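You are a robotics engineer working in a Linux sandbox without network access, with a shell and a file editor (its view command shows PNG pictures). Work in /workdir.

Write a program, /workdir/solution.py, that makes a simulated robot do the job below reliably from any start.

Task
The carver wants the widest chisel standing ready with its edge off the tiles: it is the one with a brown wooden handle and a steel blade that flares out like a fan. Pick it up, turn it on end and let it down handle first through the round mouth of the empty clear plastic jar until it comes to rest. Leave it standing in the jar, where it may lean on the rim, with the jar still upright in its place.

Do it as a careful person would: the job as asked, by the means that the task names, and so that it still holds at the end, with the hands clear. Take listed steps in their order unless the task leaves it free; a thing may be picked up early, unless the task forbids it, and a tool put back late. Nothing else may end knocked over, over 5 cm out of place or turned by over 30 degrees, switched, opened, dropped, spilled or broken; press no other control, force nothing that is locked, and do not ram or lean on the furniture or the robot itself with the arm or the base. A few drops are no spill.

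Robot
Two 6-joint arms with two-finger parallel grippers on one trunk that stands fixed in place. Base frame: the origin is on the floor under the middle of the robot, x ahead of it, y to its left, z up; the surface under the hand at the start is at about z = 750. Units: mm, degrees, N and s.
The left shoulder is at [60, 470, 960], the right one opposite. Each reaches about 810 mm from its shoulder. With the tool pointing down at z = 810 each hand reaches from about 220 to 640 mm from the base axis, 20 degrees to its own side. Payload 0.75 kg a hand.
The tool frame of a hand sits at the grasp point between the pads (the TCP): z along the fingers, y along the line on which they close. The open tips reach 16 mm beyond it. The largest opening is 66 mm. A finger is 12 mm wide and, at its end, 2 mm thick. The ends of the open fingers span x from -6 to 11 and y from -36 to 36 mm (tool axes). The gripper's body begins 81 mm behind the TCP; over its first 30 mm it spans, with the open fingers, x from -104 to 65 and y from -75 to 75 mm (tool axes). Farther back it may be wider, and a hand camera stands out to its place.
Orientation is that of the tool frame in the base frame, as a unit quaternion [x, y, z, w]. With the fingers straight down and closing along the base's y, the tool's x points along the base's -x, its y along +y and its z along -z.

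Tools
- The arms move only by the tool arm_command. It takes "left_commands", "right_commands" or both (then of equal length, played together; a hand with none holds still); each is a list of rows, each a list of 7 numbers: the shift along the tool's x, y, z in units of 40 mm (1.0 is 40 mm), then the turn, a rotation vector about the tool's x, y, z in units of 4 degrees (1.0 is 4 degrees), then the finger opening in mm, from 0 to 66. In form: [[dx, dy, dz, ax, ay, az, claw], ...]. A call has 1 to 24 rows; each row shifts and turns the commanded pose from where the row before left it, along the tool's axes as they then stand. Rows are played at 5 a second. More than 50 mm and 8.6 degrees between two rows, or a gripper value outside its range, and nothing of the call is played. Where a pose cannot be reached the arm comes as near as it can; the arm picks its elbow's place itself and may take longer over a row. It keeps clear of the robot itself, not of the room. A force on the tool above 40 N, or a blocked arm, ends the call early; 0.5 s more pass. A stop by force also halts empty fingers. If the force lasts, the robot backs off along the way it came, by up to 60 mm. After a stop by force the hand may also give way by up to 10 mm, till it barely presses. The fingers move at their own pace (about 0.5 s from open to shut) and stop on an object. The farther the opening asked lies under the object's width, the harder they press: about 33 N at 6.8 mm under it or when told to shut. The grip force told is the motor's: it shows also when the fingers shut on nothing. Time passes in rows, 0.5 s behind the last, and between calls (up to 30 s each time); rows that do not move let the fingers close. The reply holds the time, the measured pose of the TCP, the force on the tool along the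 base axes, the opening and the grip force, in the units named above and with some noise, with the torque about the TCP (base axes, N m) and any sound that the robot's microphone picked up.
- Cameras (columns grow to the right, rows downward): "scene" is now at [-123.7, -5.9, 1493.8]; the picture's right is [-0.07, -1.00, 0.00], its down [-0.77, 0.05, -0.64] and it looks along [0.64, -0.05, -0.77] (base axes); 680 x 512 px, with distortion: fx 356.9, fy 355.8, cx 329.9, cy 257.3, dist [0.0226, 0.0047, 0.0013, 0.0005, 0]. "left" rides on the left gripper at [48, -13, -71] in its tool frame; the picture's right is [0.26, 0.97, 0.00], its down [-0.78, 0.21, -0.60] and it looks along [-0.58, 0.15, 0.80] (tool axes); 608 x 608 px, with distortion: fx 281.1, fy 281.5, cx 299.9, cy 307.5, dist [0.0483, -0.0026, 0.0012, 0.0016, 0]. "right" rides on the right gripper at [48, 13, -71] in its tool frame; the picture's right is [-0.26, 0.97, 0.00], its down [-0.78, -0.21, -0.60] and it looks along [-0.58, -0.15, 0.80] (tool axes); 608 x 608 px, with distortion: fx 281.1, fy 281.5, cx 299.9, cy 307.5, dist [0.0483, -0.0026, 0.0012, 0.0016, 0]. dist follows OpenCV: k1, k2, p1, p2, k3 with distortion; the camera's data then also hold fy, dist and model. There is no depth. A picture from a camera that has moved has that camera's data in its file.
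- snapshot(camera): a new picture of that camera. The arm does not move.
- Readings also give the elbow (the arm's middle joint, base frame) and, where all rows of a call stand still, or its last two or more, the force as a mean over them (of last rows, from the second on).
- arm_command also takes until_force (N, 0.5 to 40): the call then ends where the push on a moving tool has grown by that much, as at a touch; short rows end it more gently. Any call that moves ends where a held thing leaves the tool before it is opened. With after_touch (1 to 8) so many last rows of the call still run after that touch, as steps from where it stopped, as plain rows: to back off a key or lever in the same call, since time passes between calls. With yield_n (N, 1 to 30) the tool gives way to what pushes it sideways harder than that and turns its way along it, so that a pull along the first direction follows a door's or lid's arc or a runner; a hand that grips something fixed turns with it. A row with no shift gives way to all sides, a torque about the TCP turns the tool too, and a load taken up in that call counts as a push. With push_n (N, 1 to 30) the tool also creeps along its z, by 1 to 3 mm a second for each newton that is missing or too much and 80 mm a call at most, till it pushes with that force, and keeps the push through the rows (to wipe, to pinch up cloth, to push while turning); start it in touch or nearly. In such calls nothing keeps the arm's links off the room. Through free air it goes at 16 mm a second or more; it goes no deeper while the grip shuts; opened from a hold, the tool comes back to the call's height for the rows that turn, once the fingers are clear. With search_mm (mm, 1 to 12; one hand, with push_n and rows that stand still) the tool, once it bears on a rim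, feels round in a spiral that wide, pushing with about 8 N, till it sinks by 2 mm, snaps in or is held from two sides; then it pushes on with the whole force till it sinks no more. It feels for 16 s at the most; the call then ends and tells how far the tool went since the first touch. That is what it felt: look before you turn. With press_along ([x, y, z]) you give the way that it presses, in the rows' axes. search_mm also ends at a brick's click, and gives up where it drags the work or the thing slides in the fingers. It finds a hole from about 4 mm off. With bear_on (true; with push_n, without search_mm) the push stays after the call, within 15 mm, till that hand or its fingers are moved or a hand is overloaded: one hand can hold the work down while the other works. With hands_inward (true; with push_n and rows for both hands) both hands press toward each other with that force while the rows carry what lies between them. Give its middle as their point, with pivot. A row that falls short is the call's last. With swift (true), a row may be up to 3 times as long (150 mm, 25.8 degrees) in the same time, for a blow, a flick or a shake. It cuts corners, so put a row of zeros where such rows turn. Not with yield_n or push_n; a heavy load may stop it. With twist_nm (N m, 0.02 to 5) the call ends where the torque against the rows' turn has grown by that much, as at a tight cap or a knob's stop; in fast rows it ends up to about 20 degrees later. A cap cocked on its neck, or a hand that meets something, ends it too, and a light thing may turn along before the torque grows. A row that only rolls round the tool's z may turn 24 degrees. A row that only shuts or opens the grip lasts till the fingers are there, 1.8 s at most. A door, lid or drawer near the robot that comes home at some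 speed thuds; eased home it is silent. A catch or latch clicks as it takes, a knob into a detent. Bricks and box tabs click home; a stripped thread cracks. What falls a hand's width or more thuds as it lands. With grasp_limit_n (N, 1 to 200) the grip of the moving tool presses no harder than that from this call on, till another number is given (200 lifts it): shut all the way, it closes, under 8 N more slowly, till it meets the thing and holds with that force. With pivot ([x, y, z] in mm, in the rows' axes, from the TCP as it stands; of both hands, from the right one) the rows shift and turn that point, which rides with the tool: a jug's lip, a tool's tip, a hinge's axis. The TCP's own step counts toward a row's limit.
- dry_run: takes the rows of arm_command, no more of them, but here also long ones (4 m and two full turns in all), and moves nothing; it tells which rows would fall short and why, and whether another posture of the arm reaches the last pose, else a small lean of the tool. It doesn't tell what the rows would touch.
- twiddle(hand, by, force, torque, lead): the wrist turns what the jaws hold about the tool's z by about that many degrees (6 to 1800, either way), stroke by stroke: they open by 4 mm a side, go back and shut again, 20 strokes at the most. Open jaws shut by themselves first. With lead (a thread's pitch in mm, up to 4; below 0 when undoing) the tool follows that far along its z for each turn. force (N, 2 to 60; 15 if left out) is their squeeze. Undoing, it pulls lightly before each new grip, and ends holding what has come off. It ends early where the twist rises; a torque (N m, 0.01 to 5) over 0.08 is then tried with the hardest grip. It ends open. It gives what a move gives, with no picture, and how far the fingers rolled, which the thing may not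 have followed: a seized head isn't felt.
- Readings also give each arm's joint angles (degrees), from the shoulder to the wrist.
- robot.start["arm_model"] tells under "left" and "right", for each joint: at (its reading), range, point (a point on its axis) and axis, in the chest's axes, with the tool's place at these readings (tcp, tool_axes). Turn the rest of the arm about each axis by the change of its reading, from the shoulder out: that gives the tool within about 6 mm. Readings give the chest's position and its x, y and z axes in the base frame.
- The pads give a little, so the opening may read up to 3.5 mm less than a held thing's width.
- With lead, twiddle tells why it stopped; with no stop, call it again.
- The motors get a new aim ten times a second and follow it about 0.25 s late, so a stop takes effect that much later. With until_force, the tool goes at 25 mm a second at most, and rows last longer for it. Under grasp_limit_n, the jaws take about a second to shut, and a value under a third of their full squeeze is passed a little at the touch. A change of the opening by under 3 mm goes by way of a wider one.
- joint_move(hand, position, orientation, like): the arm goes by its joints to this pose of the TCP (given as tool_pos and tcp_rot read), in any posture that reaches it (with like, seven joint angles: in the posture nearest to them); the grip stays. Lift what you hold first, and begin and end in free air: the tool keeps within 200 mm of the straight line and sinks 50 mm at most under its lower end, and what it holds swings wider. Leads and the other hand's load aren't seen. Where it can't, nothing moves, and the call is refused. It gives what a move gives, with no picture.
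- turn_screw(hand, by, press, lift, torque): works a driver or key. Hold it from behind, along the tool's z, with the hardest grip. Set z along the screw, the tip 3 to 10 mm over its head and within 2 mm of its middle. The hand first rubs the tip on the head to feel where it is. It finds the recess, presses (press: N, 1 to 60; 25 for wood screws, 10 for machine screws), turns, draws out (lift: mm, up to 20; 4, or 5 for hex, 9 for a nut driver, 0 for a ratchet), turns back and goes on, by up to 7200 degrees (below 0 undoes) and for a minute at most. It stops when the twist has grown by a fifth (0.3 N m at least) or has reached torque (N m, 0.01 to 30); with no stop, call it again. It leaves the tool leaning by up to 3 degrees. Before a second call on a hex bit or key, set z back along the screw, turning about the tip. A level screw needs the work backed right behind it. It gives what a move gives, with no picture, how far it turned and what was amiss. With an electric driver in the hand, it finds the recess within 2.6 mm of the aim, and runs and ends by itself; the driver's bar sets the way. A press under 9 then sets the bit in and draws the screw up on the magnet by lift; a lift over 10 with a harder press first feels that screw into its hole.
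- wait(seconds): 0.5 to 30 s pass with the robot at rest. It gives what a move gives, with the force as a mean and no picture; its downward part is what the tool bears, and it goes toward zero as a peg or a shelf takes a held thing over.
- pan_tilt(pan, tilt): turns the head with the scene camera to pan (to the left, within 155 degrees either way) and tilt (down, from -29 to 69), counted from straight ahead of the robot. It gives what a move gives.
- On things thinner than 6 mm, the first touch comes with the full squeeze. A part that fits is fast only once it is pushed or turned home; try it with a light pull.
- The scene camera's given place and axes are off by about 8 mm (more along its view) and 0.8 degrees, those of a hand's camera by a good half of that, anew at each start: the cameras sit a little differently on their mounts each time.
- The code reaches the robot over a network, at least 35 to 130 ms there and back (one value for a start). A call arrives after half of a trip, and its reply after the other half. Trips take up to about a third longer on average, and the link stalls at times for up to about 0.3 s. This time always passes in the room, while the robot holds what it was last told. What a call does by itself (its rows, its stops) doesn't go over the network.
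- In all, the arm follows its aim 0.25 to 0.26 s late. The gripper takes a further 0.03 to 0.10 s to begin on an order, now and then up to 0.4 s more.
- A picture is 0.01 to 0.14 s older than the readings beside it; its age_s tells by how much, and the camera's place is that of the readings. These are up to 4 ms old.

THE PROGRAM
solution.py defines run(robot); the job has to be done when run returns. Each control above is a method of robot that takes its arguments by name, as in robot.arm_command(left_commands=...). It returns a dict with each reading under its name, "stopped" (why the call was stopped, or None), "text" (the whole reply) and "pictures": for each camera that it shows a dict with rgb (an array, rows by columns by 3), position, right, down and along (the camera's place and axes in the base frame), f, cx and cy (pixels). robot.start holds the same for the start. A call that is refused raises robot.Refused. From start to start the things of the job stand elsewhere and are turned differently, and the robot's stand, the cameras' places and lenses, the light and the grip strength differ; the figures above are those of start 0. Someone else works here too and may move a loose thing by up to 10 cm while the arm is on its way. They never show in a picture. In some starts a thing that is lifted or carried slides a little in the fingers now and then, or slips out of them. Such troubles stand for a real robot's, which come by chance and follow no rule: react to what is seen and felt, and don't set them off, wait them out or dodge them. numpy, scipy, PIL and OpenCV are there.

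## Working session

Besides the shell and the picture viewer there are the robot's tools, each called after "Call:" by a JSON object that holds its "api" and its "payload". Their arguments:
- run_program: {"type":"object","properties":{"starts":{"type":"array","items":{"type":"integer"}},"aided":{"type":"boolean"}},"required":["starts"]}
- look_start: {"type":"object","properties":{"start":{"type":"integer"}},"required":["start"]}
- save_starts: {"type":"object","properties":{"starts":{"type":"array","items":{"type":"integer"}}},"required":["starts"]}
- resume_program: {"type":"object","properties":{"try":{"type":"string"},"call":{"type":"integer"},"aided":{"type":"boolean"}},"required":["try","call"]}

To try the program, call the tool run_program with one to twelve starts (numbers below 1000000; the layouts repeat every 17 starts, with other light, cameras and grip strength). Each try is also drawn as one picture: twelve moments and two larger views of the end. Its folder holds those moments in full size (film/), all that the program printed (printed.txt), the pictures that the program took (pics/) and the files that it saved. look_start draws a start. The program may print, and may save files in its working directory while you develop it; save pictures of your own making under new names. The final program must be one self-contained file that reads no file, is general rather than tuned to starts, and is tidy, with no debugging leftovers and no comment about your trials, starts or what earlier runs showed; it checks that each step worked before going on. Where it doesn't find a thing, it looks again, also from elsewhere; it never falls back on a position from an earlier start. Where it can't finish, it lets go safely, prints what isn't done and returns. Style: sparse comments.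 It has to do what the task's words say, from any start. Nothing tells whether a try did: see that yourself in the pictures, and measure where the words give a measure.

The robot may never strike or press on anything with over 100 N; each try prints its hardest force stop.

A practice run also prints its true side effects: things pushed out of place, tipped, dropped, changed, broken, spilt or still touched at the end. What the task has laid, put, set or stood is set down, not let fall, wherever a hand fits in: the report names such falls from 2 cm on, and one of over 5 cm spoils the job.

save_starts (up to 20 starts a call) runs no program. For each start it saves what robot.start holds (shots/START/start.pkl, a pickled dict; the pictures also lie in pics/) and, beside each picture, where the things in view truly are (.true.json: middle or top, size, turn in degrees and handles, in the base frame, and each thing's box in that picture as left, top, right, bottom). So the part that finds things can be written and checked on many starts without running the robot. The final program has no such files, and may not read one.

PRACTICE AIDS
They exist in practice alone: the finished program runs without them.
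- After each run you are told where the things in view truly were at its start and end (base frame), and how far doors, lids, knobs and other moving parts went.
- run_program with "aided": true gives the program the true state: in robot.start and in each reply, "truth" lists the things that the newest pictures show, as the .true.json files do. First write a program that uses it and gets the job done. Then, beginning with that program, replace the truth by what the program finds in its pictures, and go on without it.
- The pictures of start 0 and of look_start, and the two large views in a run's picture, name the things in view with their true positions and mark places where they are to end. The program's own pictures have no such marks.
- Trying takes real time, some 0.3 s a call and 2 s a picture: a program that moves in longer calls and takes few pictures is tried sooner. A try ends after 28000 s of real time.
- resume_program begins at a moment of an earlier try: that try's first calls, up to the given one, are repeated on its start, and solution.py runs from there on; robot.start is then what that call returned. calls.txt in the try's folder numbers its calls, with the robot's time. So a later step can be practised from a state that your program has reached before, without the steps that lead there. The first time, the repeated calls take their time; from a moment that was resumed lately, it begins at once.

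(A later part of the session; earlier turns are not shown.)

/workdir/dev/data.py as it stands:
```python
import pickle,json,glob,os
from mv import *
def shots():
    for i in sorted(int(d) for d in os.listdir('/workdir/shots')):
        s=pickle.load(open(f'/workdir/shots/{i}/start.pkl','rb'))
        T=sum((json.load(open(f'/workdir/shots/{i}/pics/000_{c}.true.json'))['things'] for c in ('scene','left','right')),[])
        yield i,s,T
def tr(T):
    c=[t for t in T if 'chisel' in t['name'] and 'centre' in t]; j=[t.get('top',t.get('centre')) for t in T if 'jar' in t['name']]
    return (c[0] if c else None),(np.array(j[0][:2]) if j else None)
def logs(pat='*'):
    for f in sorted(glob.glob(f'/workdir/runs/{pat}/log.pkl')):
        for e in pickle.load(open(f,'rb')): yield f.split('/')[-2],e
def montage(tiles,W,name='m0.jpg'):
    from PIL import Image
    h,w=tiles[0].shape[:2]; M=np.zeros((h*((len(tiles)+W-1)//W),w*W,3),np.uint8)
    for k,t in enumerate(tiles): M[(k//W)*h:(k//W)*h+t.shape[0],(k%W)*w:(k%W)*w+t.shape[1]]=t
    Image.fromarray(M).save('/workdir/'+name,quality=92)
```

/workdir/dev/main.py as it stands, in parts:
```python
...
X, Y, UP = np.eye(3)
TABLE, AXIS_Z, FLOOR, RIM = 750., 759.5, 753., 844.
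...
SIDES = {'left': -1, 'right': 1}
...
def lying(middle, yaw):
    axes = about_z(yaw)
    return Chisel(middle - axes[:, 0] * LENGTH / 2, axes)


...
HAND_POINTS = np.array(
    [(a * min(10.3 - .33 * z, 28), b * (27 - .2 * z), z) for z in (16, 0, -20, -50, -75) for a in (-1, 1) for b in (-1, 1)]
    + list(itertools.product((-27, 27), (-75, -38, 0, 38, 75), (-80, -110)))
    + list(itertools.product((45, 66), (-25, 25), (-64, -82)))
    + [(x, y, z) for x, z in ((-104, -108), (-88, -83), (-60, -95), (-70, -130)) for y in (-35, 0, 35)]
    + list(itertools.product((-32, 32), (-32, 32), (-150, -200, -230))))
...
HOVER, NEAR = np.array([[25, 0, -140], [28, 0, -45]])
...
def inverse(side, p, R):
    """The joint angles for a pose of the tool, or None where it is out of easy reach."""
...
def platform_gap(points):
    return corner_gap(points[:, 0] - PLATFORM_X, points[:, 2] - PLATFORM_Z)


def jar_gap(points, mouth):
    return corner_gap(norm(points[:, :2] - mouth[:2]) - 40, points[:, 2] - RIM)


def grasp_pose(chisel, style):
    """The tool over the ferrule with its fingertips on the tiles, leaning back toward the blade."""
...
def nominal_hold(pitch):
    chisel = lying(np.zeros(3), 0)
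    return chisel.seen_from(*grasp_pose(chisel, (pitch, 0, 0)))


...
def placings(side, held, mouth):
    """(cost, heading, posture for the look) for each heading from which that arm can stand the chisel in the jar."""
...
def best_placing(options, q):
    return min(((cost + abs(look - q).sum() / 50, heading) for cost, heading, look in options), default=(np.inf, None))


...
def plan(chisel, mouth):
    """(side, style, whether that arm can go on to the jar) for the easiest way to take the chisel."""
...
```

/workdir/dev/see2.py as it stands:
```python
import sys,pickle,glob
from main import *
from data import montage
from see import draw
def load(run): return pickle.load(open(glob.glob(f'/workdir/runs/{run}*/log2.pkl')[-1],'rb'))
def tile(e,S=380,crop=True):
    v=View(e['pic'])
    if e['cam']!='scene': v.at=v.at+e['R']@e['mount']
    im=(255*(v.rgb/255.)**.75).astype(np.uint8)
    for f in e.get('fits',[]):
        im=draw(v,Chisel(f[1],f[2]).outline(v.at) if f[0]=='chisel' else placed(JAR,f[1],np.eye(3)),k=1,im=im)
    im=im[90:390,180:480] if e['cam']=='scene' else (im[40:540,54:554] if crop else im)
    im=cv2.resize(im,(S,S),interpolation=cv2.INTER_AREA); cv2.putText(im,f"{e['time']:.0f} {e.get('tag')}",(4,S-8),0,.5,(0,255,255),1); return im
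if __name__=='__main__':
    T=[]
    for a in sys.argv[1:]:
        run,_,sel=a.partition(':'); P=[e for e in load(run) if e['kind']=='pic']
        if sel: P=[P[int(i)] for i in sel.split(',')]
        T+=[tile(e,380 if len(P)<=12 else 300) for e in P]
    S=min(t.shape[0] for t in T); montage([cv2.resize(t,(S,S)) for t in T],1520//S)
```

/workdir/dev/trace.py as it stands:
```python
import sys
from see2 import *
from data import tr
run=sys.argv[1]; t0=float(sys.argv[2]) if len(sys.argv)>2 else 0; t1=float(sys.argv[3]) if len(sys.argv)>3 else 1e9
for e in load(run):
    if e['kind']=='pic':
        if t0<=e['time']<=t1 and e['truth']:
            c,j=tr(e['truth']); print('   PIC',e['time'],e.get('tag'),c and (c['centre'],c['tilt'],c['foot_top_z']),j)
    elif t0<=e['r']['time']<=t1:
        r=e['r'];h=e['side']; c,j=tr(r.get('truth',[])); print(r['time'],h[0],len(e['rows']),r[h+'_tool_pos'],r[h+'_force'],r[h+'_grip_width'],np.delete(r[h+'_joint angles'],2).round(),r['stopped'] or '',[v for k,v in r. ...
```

```bash
cd /workdir/dev; cat > t26.py <<'E'
from main import *
import main,data,time
main.print=lambda *a,**k:None
for i,s,T in data.shots():
    if i>16: break
    c,j=data.tr(T); m0=np.r_[j,RIM]; ch=lying(np.r_[c['centre'][:2],AXIS_Z],c['yaw']); P=plan(ch,m0)
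    print(i,P,np.array(c['centre'][:2]),round(c['yaw']),j)
    if P[1][0]<28:
      for side in SIDES:
        p,R=grasp_pose(ch,(28,0,0))
        qs=[inverse(side,p+w,R) for w in (0,R@NEAR,R@HOVER,UP*130)]
        points = np.vstack([HAND_POINTS, HAND_POINTS + NEAR]) @ R.T + p
        pl=placings(side, nominal_hold(28), m0)
        print('    ',side,[q if q is None else q.round() for q in qs],round(platform_gap(points)),round(jar_gap(points,m0)), qs[3] is not None and best_placing(pl,qs[3]))
E
python t26.py
```

```text
0 ('left', (28, 0, 0), np.True_) [356. 253.] -6 [380. -18.]
1 ('left', (28, 8, 0), np.True_) [372. 331.] 139 [480. -12.]
2 ('right', (28, -15, -6), np.True_) [253.  47.] -96 [430. -42.]
3 ('left', (28, -8, 0), np.True_) [290. 134.] -118 [430.  42.]
4 ('right', (16, 0, 0), np.True_) [ 318. -112.] 179 [ 430. -349.]
     left [None, None, array([ 84.,  56.,  38., -28.,  83.,  85.]), None] -6 175 False
     right [array([ 67.,  32., 111., -48.,  36., 108.]), array([ 74.,  26., 115., -44.,  40., 110.]), array([ 80.,  14., 114., -35.,  54., 103.]), array([ 67.,  15., 107., -34.,  52.,  88.])] -6 175 (np.float64(4.6322096058084075), 90)
5 ('left', (16, -8, -6), np.True_) [379.  10.] 12 [ 377. -100.]
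     left [None, None, None, None] 178 23 False
     right [None, None, None, None] 178 23 False
6 ('left', (28, 0, 0), np.True_) [377. 176.] 92 [ 380. -149.]
7 ('left', (28, 0, 0), np.True_) [402. 121.] -168 [ 416. -100.]
8 ('left', (22, 15, 6), np.True_) [303. 300.] 144 [380. 117.]
     left [None, None, array([ 33., -39., 165.,   3.,  27.,  -5.]), array([ 34., -20., 148.,   2.,  23.,  -3.])] -7 126 (np.float64(4.856262155480299), -80)
     right [None, None, None, None] -7 126 False
9 ('left', (28, 0, 0), np.True_) [371.  88.] 63 [ 336. -100.]
10 ('left', (22, 8, 6), np.True_) [263.  64.] 100 [ 430. -176.]
     left [None, None, array([ 52.,  -1., 134.,  32.,  25., -55.]), array([ 58.,   9., 116.,  20.,  30., -37.])] 0 219 (np.float64(15.812178500753266), -40)
     right [None, None, None, None] 0 219 False
11 ('right', (22, 0, -6), np.True_) [249.  86.] -82 [380. -37.]
     left [array([ 67.,  52.,  69.,  -7.,  87., 167.]), array([ 69.,  60.,  47.,  -6., 100., 167.]), None, array([ 67.,  41.,  64.,  -7., 103., 166.])] 9 9 (np.float64(4.282615292872914), -110)
     right [array([ 66.,  46.,  82.,  29.,  31., -54.]), array([ 63.,  37.,  94.,  33.,  30., -61.]), array([ 59.,  22., 100.,  28.,  39., -58.]), array([ 66.,  33.,  78.,  20.,  47., -43.])] 9 9 (np.float64(4.481675570486084), 110)
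12 ('left', (16, 0, 0), np.True_) [317. 145.] 129 [ 380. -116.]
     left [None, None, array([ 52., -10., 145.,  -2.,  18.,   3.]), array([ 52.,   2., 126.,  -1.,  24.,   2.])] 20 196 (np.float64(6.528621438405169), -90)
     right [None, None, None, None] 20 196 False
13 ('right', (22, 0, 6), np.True_) [450.  -6.] -87 [ 430. -216.]
     left [None, None, None, None] 201 13 False
     right [array([ 42.,  52.,  68.,  31.,  45., -70.]), array([ 38.,  44.,  78.,  33.,  45., -76.]), array([ 34.,  32.,  83.,  30.,  54., -75.]), array([ 42.,  41.,  63.,  25.,  60., -61.])] 201 13 (np.float64(3.2024915284311946), -70)
14 ('left', (16, -15, 0), np.True_) [238. 287.] -110 [380. 149.]
     left [array([ 64.,  24., 128., -26.,  51., 154.]), array([ 69.,  23., 121., -21.,  60., 153.]), array([ 73.,  16., 110., -17.,  78., 150.]), array([ 64.,   4., 124., -21.,  74., 143.])] -12 66 (np.float64(4.939572771678096), -100)
     right [None, None, array([79., 57., 36., -5., 59., 10.]), None] -12 66 False
15 ('right', (22, 0, 0), np.True_) [348. -61.] 171 [ 430. -337.]
     left [array([ 71.,  55.,  63., -31.,  53.,  79.]), array([ 75.,  48.,  71., -32.,  53.,  84.]), array([ 79.,  37.,  74., -30.,  62.,  83.]), array([ 71.,  44.,  57., -27.,  67.,  70.])] 14 199 (inf, None)
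     right [array([ 67.,  41.,  91., -38.,  47., 103.]), array([ 72.,  36.,  94., -37.,  51., 105.]), array([ 78.,  27.,  92., -32.,  63., 102.]), array([ 67.,  27.,  87., -31.,  62.,  90.])] 14 199 (np.float64(4.560825197097855), -90)
16 ('left', (28, 0, 0), np.True_) [419.  27.] 163 [480. -69.]
```

Call:
{"api": "run_program", "payload": {"starts": [209,214,216,218], "aided": true}}

```text
start 209: the program ran to its end; ended at 193 s after 88 calls; force stops 0; side effects: none; picture: runs/011_start209/film.png
truly, at the start (base frame, mm): extra wide flat chisel middle [379.0, 10.0, 759.0], turned 12.0 degrees; plastic jar top [377.0, -100.0, 753.0], turned -90.0 degrees; plastic jar middle [377.0, -100.0, 797.0], turned -90.0 degrees; marking scriber middle [606.0, 213.0, 759.0], turned 98.0 degrees; glue bottle middle [317.0, -350.0, 799.0], turned -90.0 degrees; rotary handpiece middle [776.0, 231.0, 763.0], turned 126.0 degrees; collet ring middle [776.0, 231.0, 763.0], turned to -0.0 degrees (shut 0.0, open 60.0)
truly, at the end (base frame, mm): extra wide flat chisel middle [378.0, -1.0, 759.0], turned 9.0 degrees; plastic jar top [377.0, -100.0, 753.0], turned -90.0 degrees; glue bottle middle [317.0, -350.0, 799.0], turned -90.0 degrees
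truly, parts that move: collet ring turns from 0 (shut) to 60 (open) degrees: -0 at the start, -0 to -0 on the way, -0 at the end
]
[42] track chisel s=1.11 grip=[-30.8  -0.2  37.3] pitch=22 skew=-0.7 at=[388.3  17.3 763.6]
   go 4 [-0.8 -0.1 -0.8]
[49] track chisel s=0.86 grip=[1.5 0.8 4. ] pitch=22 skew=-0.4 at=[388.9  14.7 762.6]
10.5/-5 10.4/-4 10.5/-3 10.5/-1 10.7/0 touch 11.6 -5.4
[58] track chisel s=0.82 grip=[-0.9 -3.1  8.4] pitch=21 skew=-0.7 at=[388.6  14.6 762.2]
Setback: the fingers did not close on the handle
[74] survey chisel s=0.84 grip=[374.8  15.1 758.2] yaw=10 like=1.55 mouth=[369.3 -90.2 845.8] js=0.84
plan (np.float64(18.592975460183258), 'left', (22, -8, -6), np.True_)
[88] hover chisel s=1.16 grip=[-22.9   3.9 126.3] pitch=20 skew=8.7 like=1.83 mount=[ 0.2 -1.2 -1.1]
[97] track chisel s=1.18 grip=[-26.6  -0.   86.2] pitch=21 skew=5.6 at=[386.2  11.4 765.1]
[100] track chisel s=1.11 grip=[-31.1   2.6  38.6] pitch=21 skew=5.5 at=[387.9  11.2 764.3]
   go 4 [-0.5  0.5 -1.5]
[107] track chisel s=0.87 grip=[1.4 1.4 3.6] pitch=21 skew=5.0 at=[389.4   8.4 763.6]
9.9/-5 10.2/-4 10.3/-3 10.3/-0 10.6/2 touch 11.0 -5.3
[115] track chisel s=0.75 grip=[-1.7 -2.2 10.8] pitch=22 skew=3.9 at=[387.3   7.9 761.4]
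Setback: the fingers did not close on the handle
[131] survey chisel s=0.84 grip=[374.8  10.9 758.2] yaw=9 like=1.55 mouth=[369.5 -90.3 845.2] js=0.84
plan (np.float64(21.72383454635701), 'left', (22, -8, -6), np.True_)
Setback: no clear way for the arm was found
[142] survey chisel s=0.84 grip=[374.7  10.9 758.3] yaw=9 like=1.55 mouth=[369.1 -90.3 845.5] js=0.84
plan (np.float64(21.568074456894244), 'left', (22, -8, -6), np.True_)
Setback: no clear way for the arm was found
[152] survey chisel s=0.84 grip=[374.6  10.9 758.5] yaw=9 like=1.55 mouth=[368.9 -90.3 846. ] js=0.84
plan (np.float64(21.562343559307507), 'left', (22, -8, -6), np.True_)
Setback: no clear way for the arm was found
[162] survey chisel s=0.84 grip=[374.7  10.9 758.5] yaw=9 like=1.55 mouth=[368.8 -90.3 845.8] js=0.83
plan (np.float64(21.513814574961657), 'left', (22, -8, -6), np.True_)
Setback: no clear way for the arm was found
[173] survey chisel s=0.84 grip=[374.6  10.8 758.3] yaw=9 like=1.55 mouth=[369.  -90.3 845.5] js=0.84
plan (np.float64(21.616728781655674), 'left', (22, -8, -6), np.True_)
Setback: no clear way for the arm was found
[183] survey chisel s=0.84 grip=[375.2  10.9 758. ] yaw=9 like=1.55 mouth=[369.2 -90.3 845.6] js=0.84
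plan (np.float64(21.46313197347732), 'left', (22, -8, -6), np.True_)
Setback: no clear way for the arm was found
Not done: the chisel is not standing in the jar.

start 214: the program ran to its end; ended at 128 s after 59 calls; force stops 0; side effects: none; picture: runs/011_start214/film.png
truly, at the start (base frame, mm): extra wide flat chisel middle [263.0, 64.0, 759.0], turned 100.0 degrees; plastic jar top [430.0, -176.0, 753.0], turned -90.0 degrees; plastic jar middle [430.0, -176.0, 797.0], turned -90.0 degrees; glue bottle middle [370.0, -426.0, 799.0], turned -90.0 degrees; handpiece rest middle [610.0, -350.0, 765.0], turned -90.0 degrees; marking scriber middle [556.0, 213.0, 759.0], turned 98.0 degrees; handpiece cord middle [659.0, -129.0, 753.0]; power switch middle [787.0, -316.0, 842.0], turned to -14.0 degrees (shut -14.0, open 14.0); direction switch middle [786.0, -368.0, 845.0], slid to 0.0 (shut 0.0, open 16.0); large whetstone middle [630.0, -580.0, 764.0], turned -10.0 degrees; pale stick offcut middle [736.0, -108.0, 756.0], turned -68.0 degrees; speed dial middle [849.0, -350.0, 853.0], turned to 0.0 degrees (shut 0.0, open 270.0); motor control box middle [830.0, -350.0, 794.0], turned -90.0 degrees
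truly, at the end (base frame, mm): extra wide flat chisel middle [430.0, -177.0, 843.0], turned 174.0 degrees; plastic jar top [430.0, -176.0, 753.0], turned -90.0 degrees; glue bottle middle [370.0, -426.0, 799.0], turned -90.0 degrees; large whetstone middle [630.0, -580.0, 764.0], turned -10.0 degrees
truly, parts that move: power switch turns from -14 (shut) to 14 (open) degrees: -14 at the start, -14 to -14 on the way, -14 at the end; direction switch slides from 0 (shut) to 16 (open) mm: 0 at the start, 0 to 0 on the way, 0 at the end; speed dial turns from 0 (shut) to 270 (open) degrees: 0 at the start, 0 to 0 on the way, 0 at the end; collet ring turns from 0 (shut) to 60 (open) degrees: -0 at the start, -0 to -0 on the way, -0 at the end
[8] survey chisel s=0.81 grip=[271.9  79.9 756.8] yaw=102 like=1.51 mouth=[ 440.8 -163.1  843.4] js=0.68
plan (np.float64(26.392513672622584), 'left', (22, 8, 6), np.True_)
[21] hover chisel s=1.18 grip=[-31.  -13.7 133.5] pitch=22 skew=-4.4 like=1.81 mount=[ 0.9 -0.5  0.1]
[34] track chisel s=1.19 grip=[-29.9   1.8  84.5] pitch=21 skew=-6.3 at=[259.2  73.6 759.9]
[39] track chisel s=1.20 grip=[-30.2   0.4  40.2] pitch=21 skew=-5.8 at=[261.1  72.8 759.6]
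[44] track chisel s=0.96 grip=[2.1 2.9 4.6] pitch=21 skew=-5.9 at=[261.8  72.4 758.1]
9.9/6 5.6/6 2.4/7 2.6/12 2.6/18 touch 2.5 5.7
[52] track chisel s=0.92 grip=[-0.1  0.5 -4.6] pitch=20 skew=-5.7 at=[262.3  72.  757.9]
[57] hold held s=0.51 grip=[-0.5  0.4 -5.4] pitch=20 skew=0.1 near=0.51 far=0.54 w=16.5
placing 11 -40
[73] hold held s=0.34 grip=[-2.2 -0.1 -6.2] pitch=24 skew=0.8 near=0.34 far=0.4 w=16.5
[73] look mouth=[ 436.9 -168.6  837.6] js=0.7 was=[ 440.8 -163.1  843.4]
[81] hold held s=0.38 grip=[-2.2 -0.2 -6. ] pitch=23 skew=0.9 near=0.38 far=0.4 w=16.5
[81] line mouth=[ 436.5 -167.   835.5] js=0.47 off=2.6
[89] hold held s=0.40 grip=[-2.2 -0.2 -6.2] pitch=23 skew=0.9 near=0.4 far=0.42 w=16.5
[89] line mouth=[ 437.6 -168.3  833.6] js=0.41 off=2.85
11.2/6 11.9/4 10.8/8 10.8/6 10.8/9 touch 10.7 5.0
[105] hold held s=0.35 grip=[-2.9 -0.2 -5.4] pitch=23 skew=0.9 near=0.35 far=0.38 w=16.5
[118] back
[119] end
[128] end
The chisel stands in the jar.

start 216: the program ran to its end; ended at 126 s after 56 calls; force stops 0; side effects: none; picture: runs/011_start216/film.png
truly, at the start (base frame, mm): extra wide flat chisel middle [317.0, 145.0, 759.0], turned 129.0 degrees; plastic jar top [380.0, -116.0, 753.0], turned -90.0 degrees; plastic jar middle [380.0, -116.0, 797.0], turned -90.0 degrees; marking scriber middle [506.0, 163.0, 759.0], turned 98.0 degrees; glue bottle middle [320.0, -366.0, 799.0], turned -90.0 degrees; handpiece cord middle [609.0, -179.0, 753.0]; rotary handpiece middle [676.0, 181.0, 763.0], turned 126.0 degrees; collet ring middle [676.0, 181.0, 763.0], turned to -0.0 degrees (shut 0.0, open 60.0); handpiece rest middle [560.0, -400.0, 765.0], turned -90.0 degrees; pale stick offcut middle [686.0, -158.0, 756.0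], turned -68.0 degrees; rough prop block middle [689.0, 386.0, 772.0], turned -149.0 degrees; power switch middle [737.0, -366.0, 842.0], turned to -14.0 degrees (shut -14.0, open 14.0)
truly, at the end (base frame, mm): extra wide flat chisel middle [373.0, -112.0, 843.0], turned -88.0 degrees; plastic jar top [380.0, -116.0, 753.0], turned -90.0 degrees; glue bottle middle [320.0, -366.0, 799.0], turned -90.0 degrees; handpiece rest middle [560.0, -400.0, 765.0], turned -90.0 degrees; large whetstone middle [580.0, -630.0, 764.0], turned -10.0 degrees; whetstone soaking trough middle [560.0, -725.0, 777.0], turned 0.0 degrees
truly, parts that move: collet ring turns from 0 (shut) to 60 (open) degrees: -0 at the start, -0 to -0 on the way, -0 at the end; power switch turns from -14 (shut) to 14 (open) degrees: -14 at the start, -14 to -14 on the way, -14 at the end
[8] survey chisel s=0.75 grip=[314.  157.5 756.7] yaw=131 like=1.39 mouth=[ 381.2 -105.7  841.4] js=0.82
plan (np.float64(25.516280407264933), 'left', (16, 0, 0), np.True_)
[21] hover chisel s=1.18 grip=[-15.5   0.2 133.4] pitch=19 skew=-1.0 like=1.85 mount=[ 3.3 -2.7 -2.8]
[33] track chisel s=1.15 grip=[-32.8   4.6  84.3] pitch=16 skew=-0.3 at=[310.9 164.  754.2]
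[39] track chisel s=1.17 grip=[-31.7   2.4  37.1] pitch=15 skew=-0.4 at=[314.6 164.3 754.9]
[44] track chisel s=0.97 grip=[-1.8 -0.6  4. ] pitch=15 skew=0.1 at=[315.7 162.7 756.3]
8.1/6 3.5/6 0.7/6 0.2/15 0.2/23 touch 0.2 6.0
[52] track chisel s=0.94 grip=[-3.1 -0.1 -6. ] pitch=15 skew=-0.3 at=[316.1 162.7 756.4]
[58] hold held s=0.56 grip=[-2.4  0.1 -6.3] pitch=15 skew=-0.0 near=0.56 far=0.58 w=16.5
placing 5 -90
[75] hold held s=0.33 grip=[-3.  -0.2 -6. ] pitch=19 skew=0.1 near=0.33 far=0.38 w=16.5
[75] look mouth=[ 383.1 -113.   844.6] js=0.66 was=[ 381.2 -105.7  841.4]
[85] hold held s=0.39 grip=[-3.1 -0.1 -5.9] pitch=19 skew=-0.1 near=0.39 far=0.39 w=16.5
[85] line mouth=[ 383.7 -113.5  844.2] js=0.51 off=1.18
[93] hold held s=0.40 grip=[-2.8 -0.2 -6.2] pitch=19 skew=0.1 near=0.4 far=0.4 w=16.5
[93] line mouth=[ 385.9 -113.4  845.9] js=0.47 off=1.49
6.2/6 6.1/6 6.0/9 touch 6.0 2.3
[108] hold held s=0.40 grip=[-2.9 -0.2 -6. ] pitch=19 skew=0.1 near=0.4 far=0.4 w=16.5
[119] back
[120] end
[126] end
The chisel stands in the jar.

start 218: the program ran to its end; ended at 138 s after 62 calls; force stops 0; side effects: none; picture: runs/011_start218/film.png
truly, at the start (base frame, mm): extra wide flat chisel middle [238.0, 287.0, 759.0], turned -110.0 degrees; plastic jar top [380.0, 149.0, 753.0], turned -90.0 degrees; plastic jar middle [380.0, 149.0, 797.0], turned -90.0 degrees; glue bottle middle [320.0, -101.0, 799.0], turned -90.0 degrees; marking scriber middle [506.0, 263.0, 759.0], turned 98.0 degrees; handpiece cord middle [609.0, -79.0, 753.0]; rotary handpiece middle [676.0, 281.0, 763.0], turned 126.0 degrees; collet ring middle [676.0, 281.0, 763.0], turned to -0.0 degrees (shut 0.0, open 60.0); rough prop block middle [689.0, 486.0,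 772.0], turned -149.0 degrees; pale stick offcut middle [686.0, -58.0, 756.0], turned -68.0 degrees
truly, at the end (base frame, mm): extra wide flat chisel middle [380.0, 154.0, 843.0], turned -50.0 degrees; plastic jar top [380.0, 149.0, 753.0], turned -90.0 degrees; whetstone soaking trough middle [560.0, -625.0, 777.0], turned 0.0 degrees; large whetstone middle [580.0, -530.0, 764.0], turned -10.0 degrees
truly, parts that move: collet ring turns from 0 (shut) to 60 (open) degrees: -0 at the start, -0 to -0 on the way, -0 at the end
[9] survey chisel s=0.55 grip=[497.  264.8 759.7] yaw=-85 like=0.86 mouth=[369.7 150.  841.7] js=0.74
[21] survey chisel s=0.99 grip=[227.6 283.7 762.8] yaw=-110 like=1.69 mouth=[369.7 150.  841.7] js=0.74
plan (np.float64(24.86816142757184), 'left', (16, -15, -6), np.True_)
[36] hover chisel s=1.14 grip=[-34.   -5.9 133.9] pitch=15 skew=5.0 like=1.82 mount=[ 1.6  0.3 -1.7]
[48] track chisel s=1.14 grip=[-26.2   1.8  83.1] pitch=15 skew=5.7 at=[237.5 285.6 763.3]
[53] track chisel s=1.12 grip=[-29.4   2.6  39.9] pitch=14 skew=5.5 at=[238.2 284.6 762.7]
[57] track chisel s=0.85 grip=[ 1.5 -2.5  3.6] pitch=14 skew=6.2 at=[238.6 283.9 761.2]
9.3/6 6.7/6 4.2/7 2.6/13 2.4/22 2.3/30 touch 2.3 14.2
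[66] track chisel s=0.82 grip=[-1.8  1.1 -2.7] pitch=13 skew=6.3 at=[238.6 285.4 760. ]
[72] hold held s=0.57 grip=[-2.2  0.2 -2.9] pitch=15 skew=0.1 near=0.48 far=0.57 w=17.5
placing 4 -110
[84] hold held s=0.38 grip=[-1.6 -0.  -2.7] pitch=15 skew=0.0 near=0.38 far=0.38 w=16.7
[84] look mouth=[378.1 148.3 843.8] js=0.71 was=[369.7 150.  841.7]
[93] hold held s=0.39 grip=[-1.5 -0.  -2.7] pitch=15 skew=0.0 near=0.39 far=0.4 w=16.7
[93] line mouth=[378.2 147.5 845.2] js=0.53 off=1.52
[102] hold held s=0.42 grip=[-1.3 -0.1 -2.9] pitch=15 skew=0.1 near=0.42 far=0.42 w=16.7
[102] line mouth=[378.6 147.3 846.2] js=0.49 off=2.05
12.3/5 8.1/5 5.5/5 3.9/7 3.6/10 3.5/13 touch 3.5 5.2
[119] hold held s=0.42 grip=[-1.1  0.  -2.9] pitch=14 skew=-0.4 near=0.42 far=0.42 w=16.7
[132] back
[133] end
[138] end
The chisel stands in the jar.
```

```bash
cd /workdir/dev; python trace.py 011_start209 0 75; echo; python trace.py 011_start209 115 135
```

```text
3.5 l 14 [303.6, 519.5, 1047.2] [11.9, 1.9, 2.9] 66.1 [-12. -20. 113.   1.  88. -12.]  
4.3 l 1 [298.5, 521.6, 1049.7] [11.7, 4.0, 3.5] 66.1 [-12. -22. 114.   0.  88. -12.]  
7.7 r 14 [302.4, -519.8, 1047.7] [11.6, -0.8, 5.4] 66.2 [-12. -20. 113.   1.  88. -12.]  
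8.5 r 1 [299.2, -521.2, 1049.2] [11.2, -2.4, 6.0] 66.2 [-12. -22. 114.   0.  88. -12.]  
   PIC 8.5 survey ([379.0, 10.0, 759.0], 0, [749.0, 769.0]) [ 377. -100.]
23.5 l 24 [446.5, 60.7, 898.4] [-23.5, 19.0, -3.2] 66.1 [  40.   57.   30.   21.  100. -126.]  
24.3 l 1 [446.3, 56.4, 890.6] [-0.8, -0.8, 4.9] 66.1 [  40.   58.   31.   22.   98. -128.]  
   PIC 24.3 hover ([379.0, 10.0, 759.0], 0, [749.0, 769.0]) [ 377. -100.]
35.7 l 3 [446.6, 42.3, 845.4] [-9.1, 8.4, 2.1] 66.1 [  40.   70.   17.   23.  102. -129.]  
   PIC 35.7 track ([379.0, 10.0, 759.0], 0, [749.0, 769.0]) [ 377. -100.]
40.9 l 3 [429.8, 35.3, 801.2] [-20.5, 18.1, 3.7] 66.1 [  42.   69.   26.   23.   95. -131.]  
42.0 l 1 [432.8, 30.9, 801.7] [2.1, 0.0, 3.0] 66.1 [  42.   70.   26.   23.   94. -132.]  
   PIC 42.0 track ([379.0, 10.0, 759.0], 0, [749.0, 769.0]) [ 377. -100.]
46.2 l 4 [399.8, 29.7, 774.2] [24.0, -16.6, -2.8] 43.8 [  44.   62.   46.   23.   82. -133.]  
47.2 l 2 [379.6, 15.9, 775.5] [-5.0, 5.4, -3.7] 43.8 [  46.   62.   46.   24.   82. -132.]  
48.2 l 2 [387.2, 20.2, 777.5] [12.3, -13.8, -8.1] 43.8 [  46.   62.   46.   24.   82. -133.]  
49.0 l 1 [391.1, 19.9, 782.3] [4.7, -4.7, -7.1] 43.8 [  45.   62.   45.   24.   82. -133.]  
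   PIC 49.0 track ([379.0, 10.0, 759.0], 0, [749.0, 769.0]) [ 377. -100.]
52.8 l 3 [392.3, 19.9, 783.9] [13.9, -14.2, -7.5] 25.1 [  45.   61.   45.   24.   82. -133.]  
53.6 l 1 [392.6, 19.7, 784.3] [-3.1, 1.8, -5.4] 25.1 [  45.   61.   45.   24.   82. -133.]  
54.4 l 1 [394.2, 18.6, 784.2] [15.4, -16.8, -4.3] 25.1 [  45.   61.   45.   24.   82. -133.]  
55.2 l 1 [394.5, 18.4, 784.3] [8.1, -8.9, -2.6] 25.1 [  45.   61.   45.   24.   81. -133.]  
56.1 l 1 [395.2, 17.8, 784.3] [-0.6, 1.1, -0.6] 25.1 [  45.   61.   45.   24.   81. -133.]  
56.9 l 1 [395.7, 16.8, 784.5] [-5.8, 4.9, 0.4] 25.1 [  45.   61.   45.   24.   81. -133.]  
57.7 l 1 [395.1, 17.7, 785.4] [0.1, -0.4, -5.4] 25.1 [  45.   61.   45.   24.   81. -133.]  
   PIC 57.7 track ([379.0, 10.0, 759.0], 0, [749.0, 769.0]) [ 377. -100.]
62.0 l 3 [395.9, 17.9, 788.1] [-5.4, 4.4, -2.6] 0.0 [  45.   61.   45.   24.   82. -133.]  
63.5 l 3 [396.3, 17.5, 788.8] [-8.8, 7.9, -2.7] 35.8 [  45.   61.   45.   24.   82. -133.]  
64.6 l 2 [394.3, 20.3, 834.6] [0.3, -1.5, -7.5] 35.8 [  45.   58.   43.   24.   88. -130.]  
66.0 l 4 [394.7, 20.5, 899.2] [1.8, -1.7, -7.7] 35.8 [  45.   55.   35.   24.   97. -126.]  
67.4 l 3 [394.8, 20.3, 902.7] [-2.6, 1.9, -7.1] 66.0 [  45.   55.   34.   24.   98. -126.]  
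72.8 l 24 [300.6, 521.7, 1047.9] [12.1, 2.6, 4.9] 66.0 [-15. -21. 114.   3.  88. -16.]  
73.7 l 1 [298.8, 522.3, 1048.7] [9.1, 2.9, 1.6] 66.0 [-12. -22. 114.   0.  88. -11.]  
   PIC 73.7 survey ([378.0, 3.0, 759.0], 0, [749.0, 769.0]) [ 377. -100.]

115.3 l 1 [394.6, 12.7, 786.5] [5.4, -6.2, -5.3] 24.9 [  46.   60.   47.   24.   79. -129.]  
   PIC 115.3 track ([378.0, 4.0, 759.0], 0, [749.0, 769.0]) [ 377. -100.]
119.2 l 3 [394.9, 12.9, 787.9] [-1.8, 0.3, -4.5] 0.0 [  46.   60.   47.   24.   79. -129.]  
120.6 l 3 [395.1, 12.8, 788.3] [-1.4, 0.9, -4.4] 36.2 [  46.   60.   47.   24.   79. -129.]  
121.6 l 2 [392.3, 14.4, 836.1] [-0.5, -1.2, -6.9] 36.2 [  46.   56.   45.   24.   85. -127.]  
123.0 l 4 [393.5, 14.0, 899.9] [0.1, -1.6, -7.8] 36.2 [  46.   54.   37.   24.   94. -122.]  
124.4 l 3 [394.1, 13.7, 902.1] [0.4, -0.3, -7.0] 66.0 [  46.   54.   37.   24.   94. -122.]  
129.9 l 24 [299.7, 522.2, 1052.8] [12.0, 1.0, 6.2] 66.0 [-15. -22. 113.   3.  88. -16.]  
130.7 l 1 [299.2, 522.0, 1050.3] [11.8, 4.3, 5.8] 66.0 [-12. -22. 114.   0.  88. -12.]  
   PIC 130.7 survey ([378.0, -1.0, 759.0], 0, [749.0, 769.0]) [ 377. -100.]
```

View /workdir/runs/011_start209/film.png

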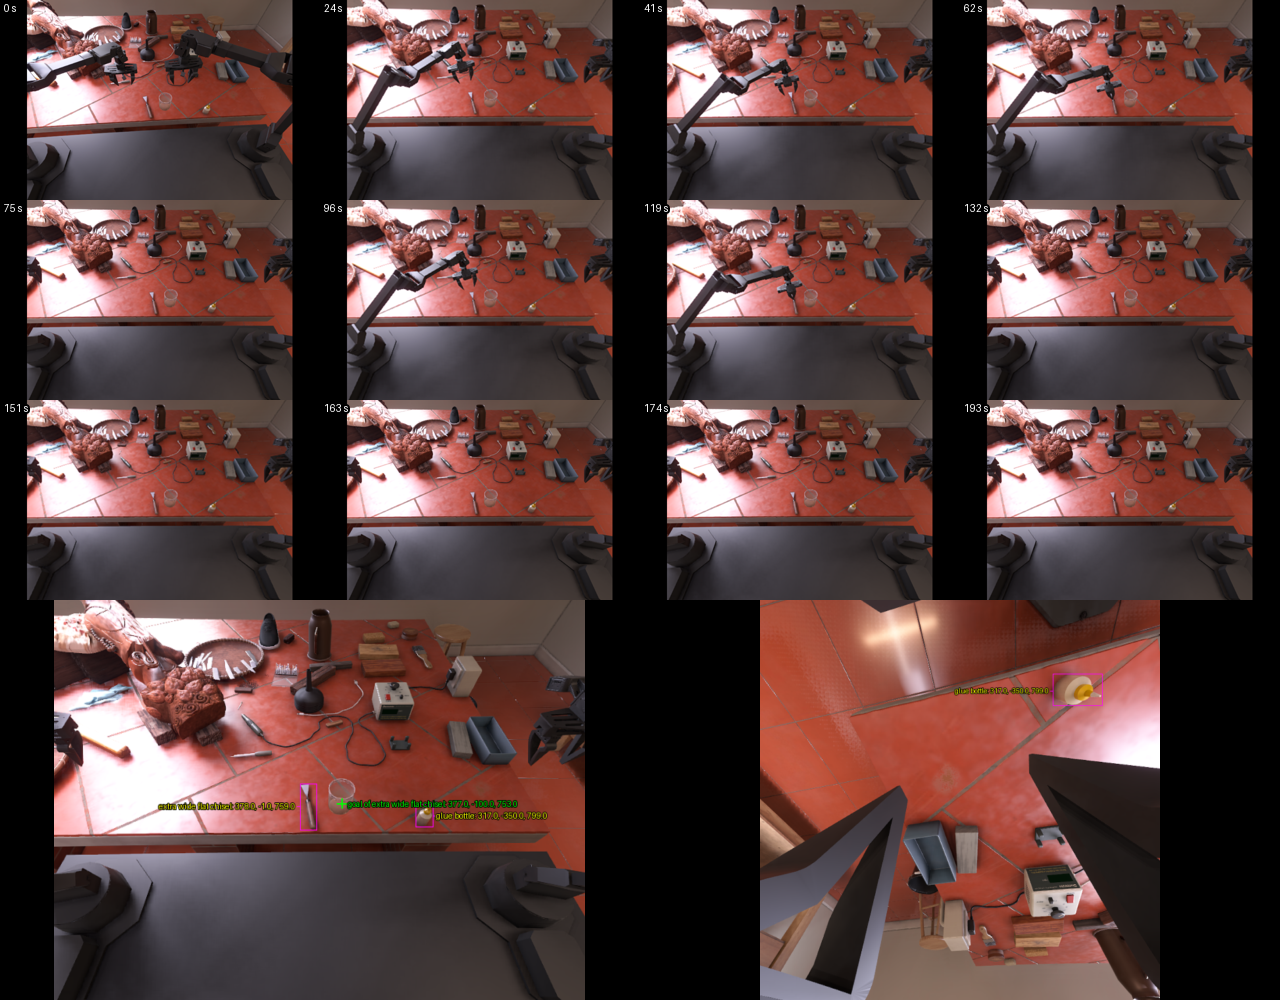

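```bash
cd /workdir/dev; cat > t27.py <<'E'
from see2 import *
import glob
for f in sorted(glob.glob('/workdir/runs/0[01][19]_*/log2.pkl')):
    run=f.split('/')[-2]; last=None; o=[]
    for e in load(run):
        if e['kind']!='move': continue
        r=e['r'];h=e['side'];p=np.array(r[h+'_tool_pos'])
        if last is not None and last[0]==h and p[2]<last[1][2]-2 and p[2]<935: o.append(f"{p[2]:.0f}({p[2]-last[1][2]:.0f}):{r[h+'_force'][2]:.0f}")
        last=h,p
    print(run,' '.join(o))
E
python t27.py; python trace.py 011_start214 85 130;python trace.py 011_start216 93 126
```

```text
009_start1 890(-15):8 835(-56):6 795(-39):5 771(-26):9 923(-36):4 891(-31):5 866(-25):4 862(-5):4 858(-4):4 852(-3):-4
009_start4 901(-149):1 893(-8):4 826(-67):6 823(-3):6 781(-42):6 771(-11):9 931(-36):5 902(-29):5 876(-25):5 873(-4):5 870(-2):4 868(-2):4 865(-3):5 862(-3):4 857(-5):4 855(-2):4
011_start209 891(-8):5 845(-45):2 801(-44):4 774(-28):-3 899(-150):-2 889(-10):6 846(-43):0 804(-46):3 774(-30):-4
011_start214 885(-18):6 843(-42):5 802(-41):5 779(-22):5 772(-4):6 769(-3):7 913(-40):5 886(-27):6 857(-29):7 854(-2):6 849(-6):-11
011_start216 894(-13):7 846(-48):6 798(-47):4 776(-24):6 770(-5):6 767(-3):6 927(-36):4 896(-31):4 867(-29):5 862(-6):6
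011_start218 900(-131):7 893(-7):7 850(-43):6 847(-3):4 807(-40):5 782(-25):3 777(-3):6 774(-2):7 926(-36):5 897(-30):4 870(-26):5 867(-3):5 863(-4):5 861(-3):5
88.3 l 2 [429.3, -163.2, 960.6] [0.2, -2.7, 5.0] 16.5 [  66.   51.   51.  -64.   27. -108.]  
89.3 l 1 [428.0, -162.3, 952.9] [-2.1, 2.8, 3.8] 16.5 [  66.   51.   52.  -65.   26. -107.]  
   PIC 89.3 line ([427.0, -175.0, 943.0], 90, [854.0, 1031.0]) [ 430. -176.]
98.3 l 4 [428.8, -165.3, 913.1] [-3.3, 5.1, 5.4] 16.5 [ 66.  55.  53. -72.  25. -99.]  
99.5 l 3 [430.7, -163.9, 885.7] [-1.8, 2.9, 5.8] 16.5 [ 66.  57.  54. -80.  24. -90.]  
100.7 l 3 [430.9, -162.7, 856.9] [-4.5, 8.6, 6.8] 16.5 [ 66.  60.  54. -86.  24. -84.]  
101.5 l 1 [430.7, -162.5, 854.4] [-4.6, 8.1, 6.4] 16.5 [ 66.  60.  54. -86.  24. -83.]  
102.2 l 1 [431.3, -162.8, 855.1] [-1.8, 0.3, 3.9] 16.5 [ 66.  60.  54. -87.  24. -82.]  
103.0 l 1 [431.3, -162.9, 854.0] [-4.0, 6.1, 7.8] 16.5 [ 66.  61.  54. -88.  24. -81.]  
103.8 l 1 [431.5, -163.2, 854.0] [-1.5, 0.1, 6.3] 16.5 [ 66.  61.  54. -89.  24. -80.]  
104.6 l 1 [431.7, -163.5, 854.0] [-3.4, 5.3, 8.9] 16.5 [ 66.  61.  54. -90.  24. -80.]  
105.4 l 1 [431.6, -163.5, 853.9] [-0.9, 2.1, 5.0] 16.5 [ 66.  61.  54. -89.  24. -80.]  
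   PIC 105.4 hold ([429.0, -177.0, 842.0], 90, [754.0, 931.0]) [ 430. -176.]
112.7 l 3 [431.7, -163.6, 854.3] [1.8, -2.9, -0.6] 29.6 [ 66.  61.  54. -89.  24. -81.]  
113.5 l 1 [429.0, -160.1, 848.8] [7.8, -17.9, -11.0] 29.6 [ 66.  60.  54. -81.  24. -89.]  
114.3 l 1 [428.6, -160.9, 885.0] [7.8, -18.2, -11.0] 29.6 [ 66.  56.  54. -74.  24. -97.]  
115.7 l 3 [428.3, -160.0, 884.1] [7.9, -20.0, -10.9] 49.8 [ 66.  56.  54. -74.  24. -97.]  
117.9 l 8 [380.8, -119.9, 933.2] [9.2, -19.4, -8.0] 49.8 [ 69.  40.  76. -85.  26. -83.]  
   PIC 117.9 back ([430.0, -177.0, 843.0], 90, [754.0, 931.0]) [ 430. -176.]
119.2 l 3 [378.6, -117.6, 978.9] [1.3, -1.6, -7.9] 65.6 [ 69.  36.  74. -73.  28. -96.]  
   PIC 119.2 end ([430.0, -177.0, 843.0], 90, [754.0, 931.0]) [ 430. -176.]
124.8 l 24 [457.8, 444.5, 1041.8] [14.5, -3.2, 2.4] 65.6 [ 13.  -3. 101. -21.  68. -41.]  
127.5 l 11 [301.2, 522.7, 1047.4] [12.7, 2.1, 3.4] 65.6 [-15. -21. 114.   3.  88. -15.]  
128.3 l 1 [299.5, 520.6, 1049.6] [9.0, 3.2, 0.1] 65.6 [-12. -22. 114.   1.  88. -12.]  
   PIC 128.3 end ([430.0, -177.0, 843.0], 90, [754.0, 931.0]) [ 430. -176.]
93.4 l 2 [383.4, -110.4, 963.5] [1.1, -2.7, 4.9] 16.5 [51. 39. 74. 85. 36. 79.]  
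   PIC 93.4 line ([374.0, -124.0, 947.0], 86, [857.0, 1036.0]) [ 380. -116.]
102.0 l 4 [385.5, -107.6, 927.0] [2.1, -4.3, 4.2] 16.5 [50. 42. 76. 92. 36. 71.]  
103.5 l 4 [385.4, -107.0, 896.2] [2.8, -4.6, 4.3] 16.5 [50. 45. 77. 97. 36. 65.]  
104.7 l 3 [383.4, -106.1, 867.4] [-7.2, 9.0, 5.2] 16.5 [ 50.  48.  77. 100.  37.  60.]  
105.6 l 1 [382.9, -106.0, 861.7] [-11.9, 12.9, 6.1] 16.5 [ 50.  49.  77. 100.  37.  60.]  
106.5 l 1 [383.2, -106.3, 861.6] [-10.5, 11.1, 6.0] 16.5 [ 50.  49.  77. 101.  37.  60.]  
107.5 l 1 [383.6, -106.8, 861.5] [-10.5, 13.4, 9.0] 16.5 [ 50.  49.  77. 101.  37.  59.]  
108.3 l 1 [383.3, -107.0, 861.5] [-6.3, 8.4, 2.3] 16.5 [ 50.  49.  77. 101.  37.  60.]  
   PIC 108.3 hold ([371.0, -120.0, 843.0], 85, [754.0, 932.0]) [ 380. -116.]
114.4 l 3 [383.1, -106.9, 861.1] [-2.4, 2.5, 1.8] 29.7 [ 50.  49.  77. 100.  37.  60.]  
115.3 l 1 [381.2, -105.5, 870.5] [6.4, -7.1, -8.4] 29.7 [50. 48. 77. 96. 37. 66.]  
116.7 l 3 [382.2, -105.2, 872.4] [11.5, -13.1, -9.1] 49.5 [50. 47. 77. 96. 37. 66.]  
118.9 l 8 [382.4, -41.7, 918.5] [13.1, -14.7, -8.5] 49.5 [45. 34. 92. 96. 41. 62.]  
   PIC 118.9 back ([373.0, -112.0, 843.0], 90, [754.0, 931.0]) [ 380. -116.]
120.3 l 3 [379.3, -38.8, 961.7] [-0.2, 1.7, -8.5] 65.7 [45. 30. 90. 88. 42. 73.]  
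   PIC 120.3 end ([373.0, -112.0, 843.0], 90, [754.0, 931.0]) [ 380. -116.]
125.3 l 21 [301.6, 519.8, 1050.9] [11.6, 2.9, 4.6] 65.7 [-14. -22. 114.   3.  87. -14.]  
```

```bash
cd /workdir/dev; python see2.py 011_start214:-3,-2,-1 011_start216:-3,-2,-1 011_start218:-3,-2,-1 009_start1:-3,-2,-1
```

```text
(no output)
```

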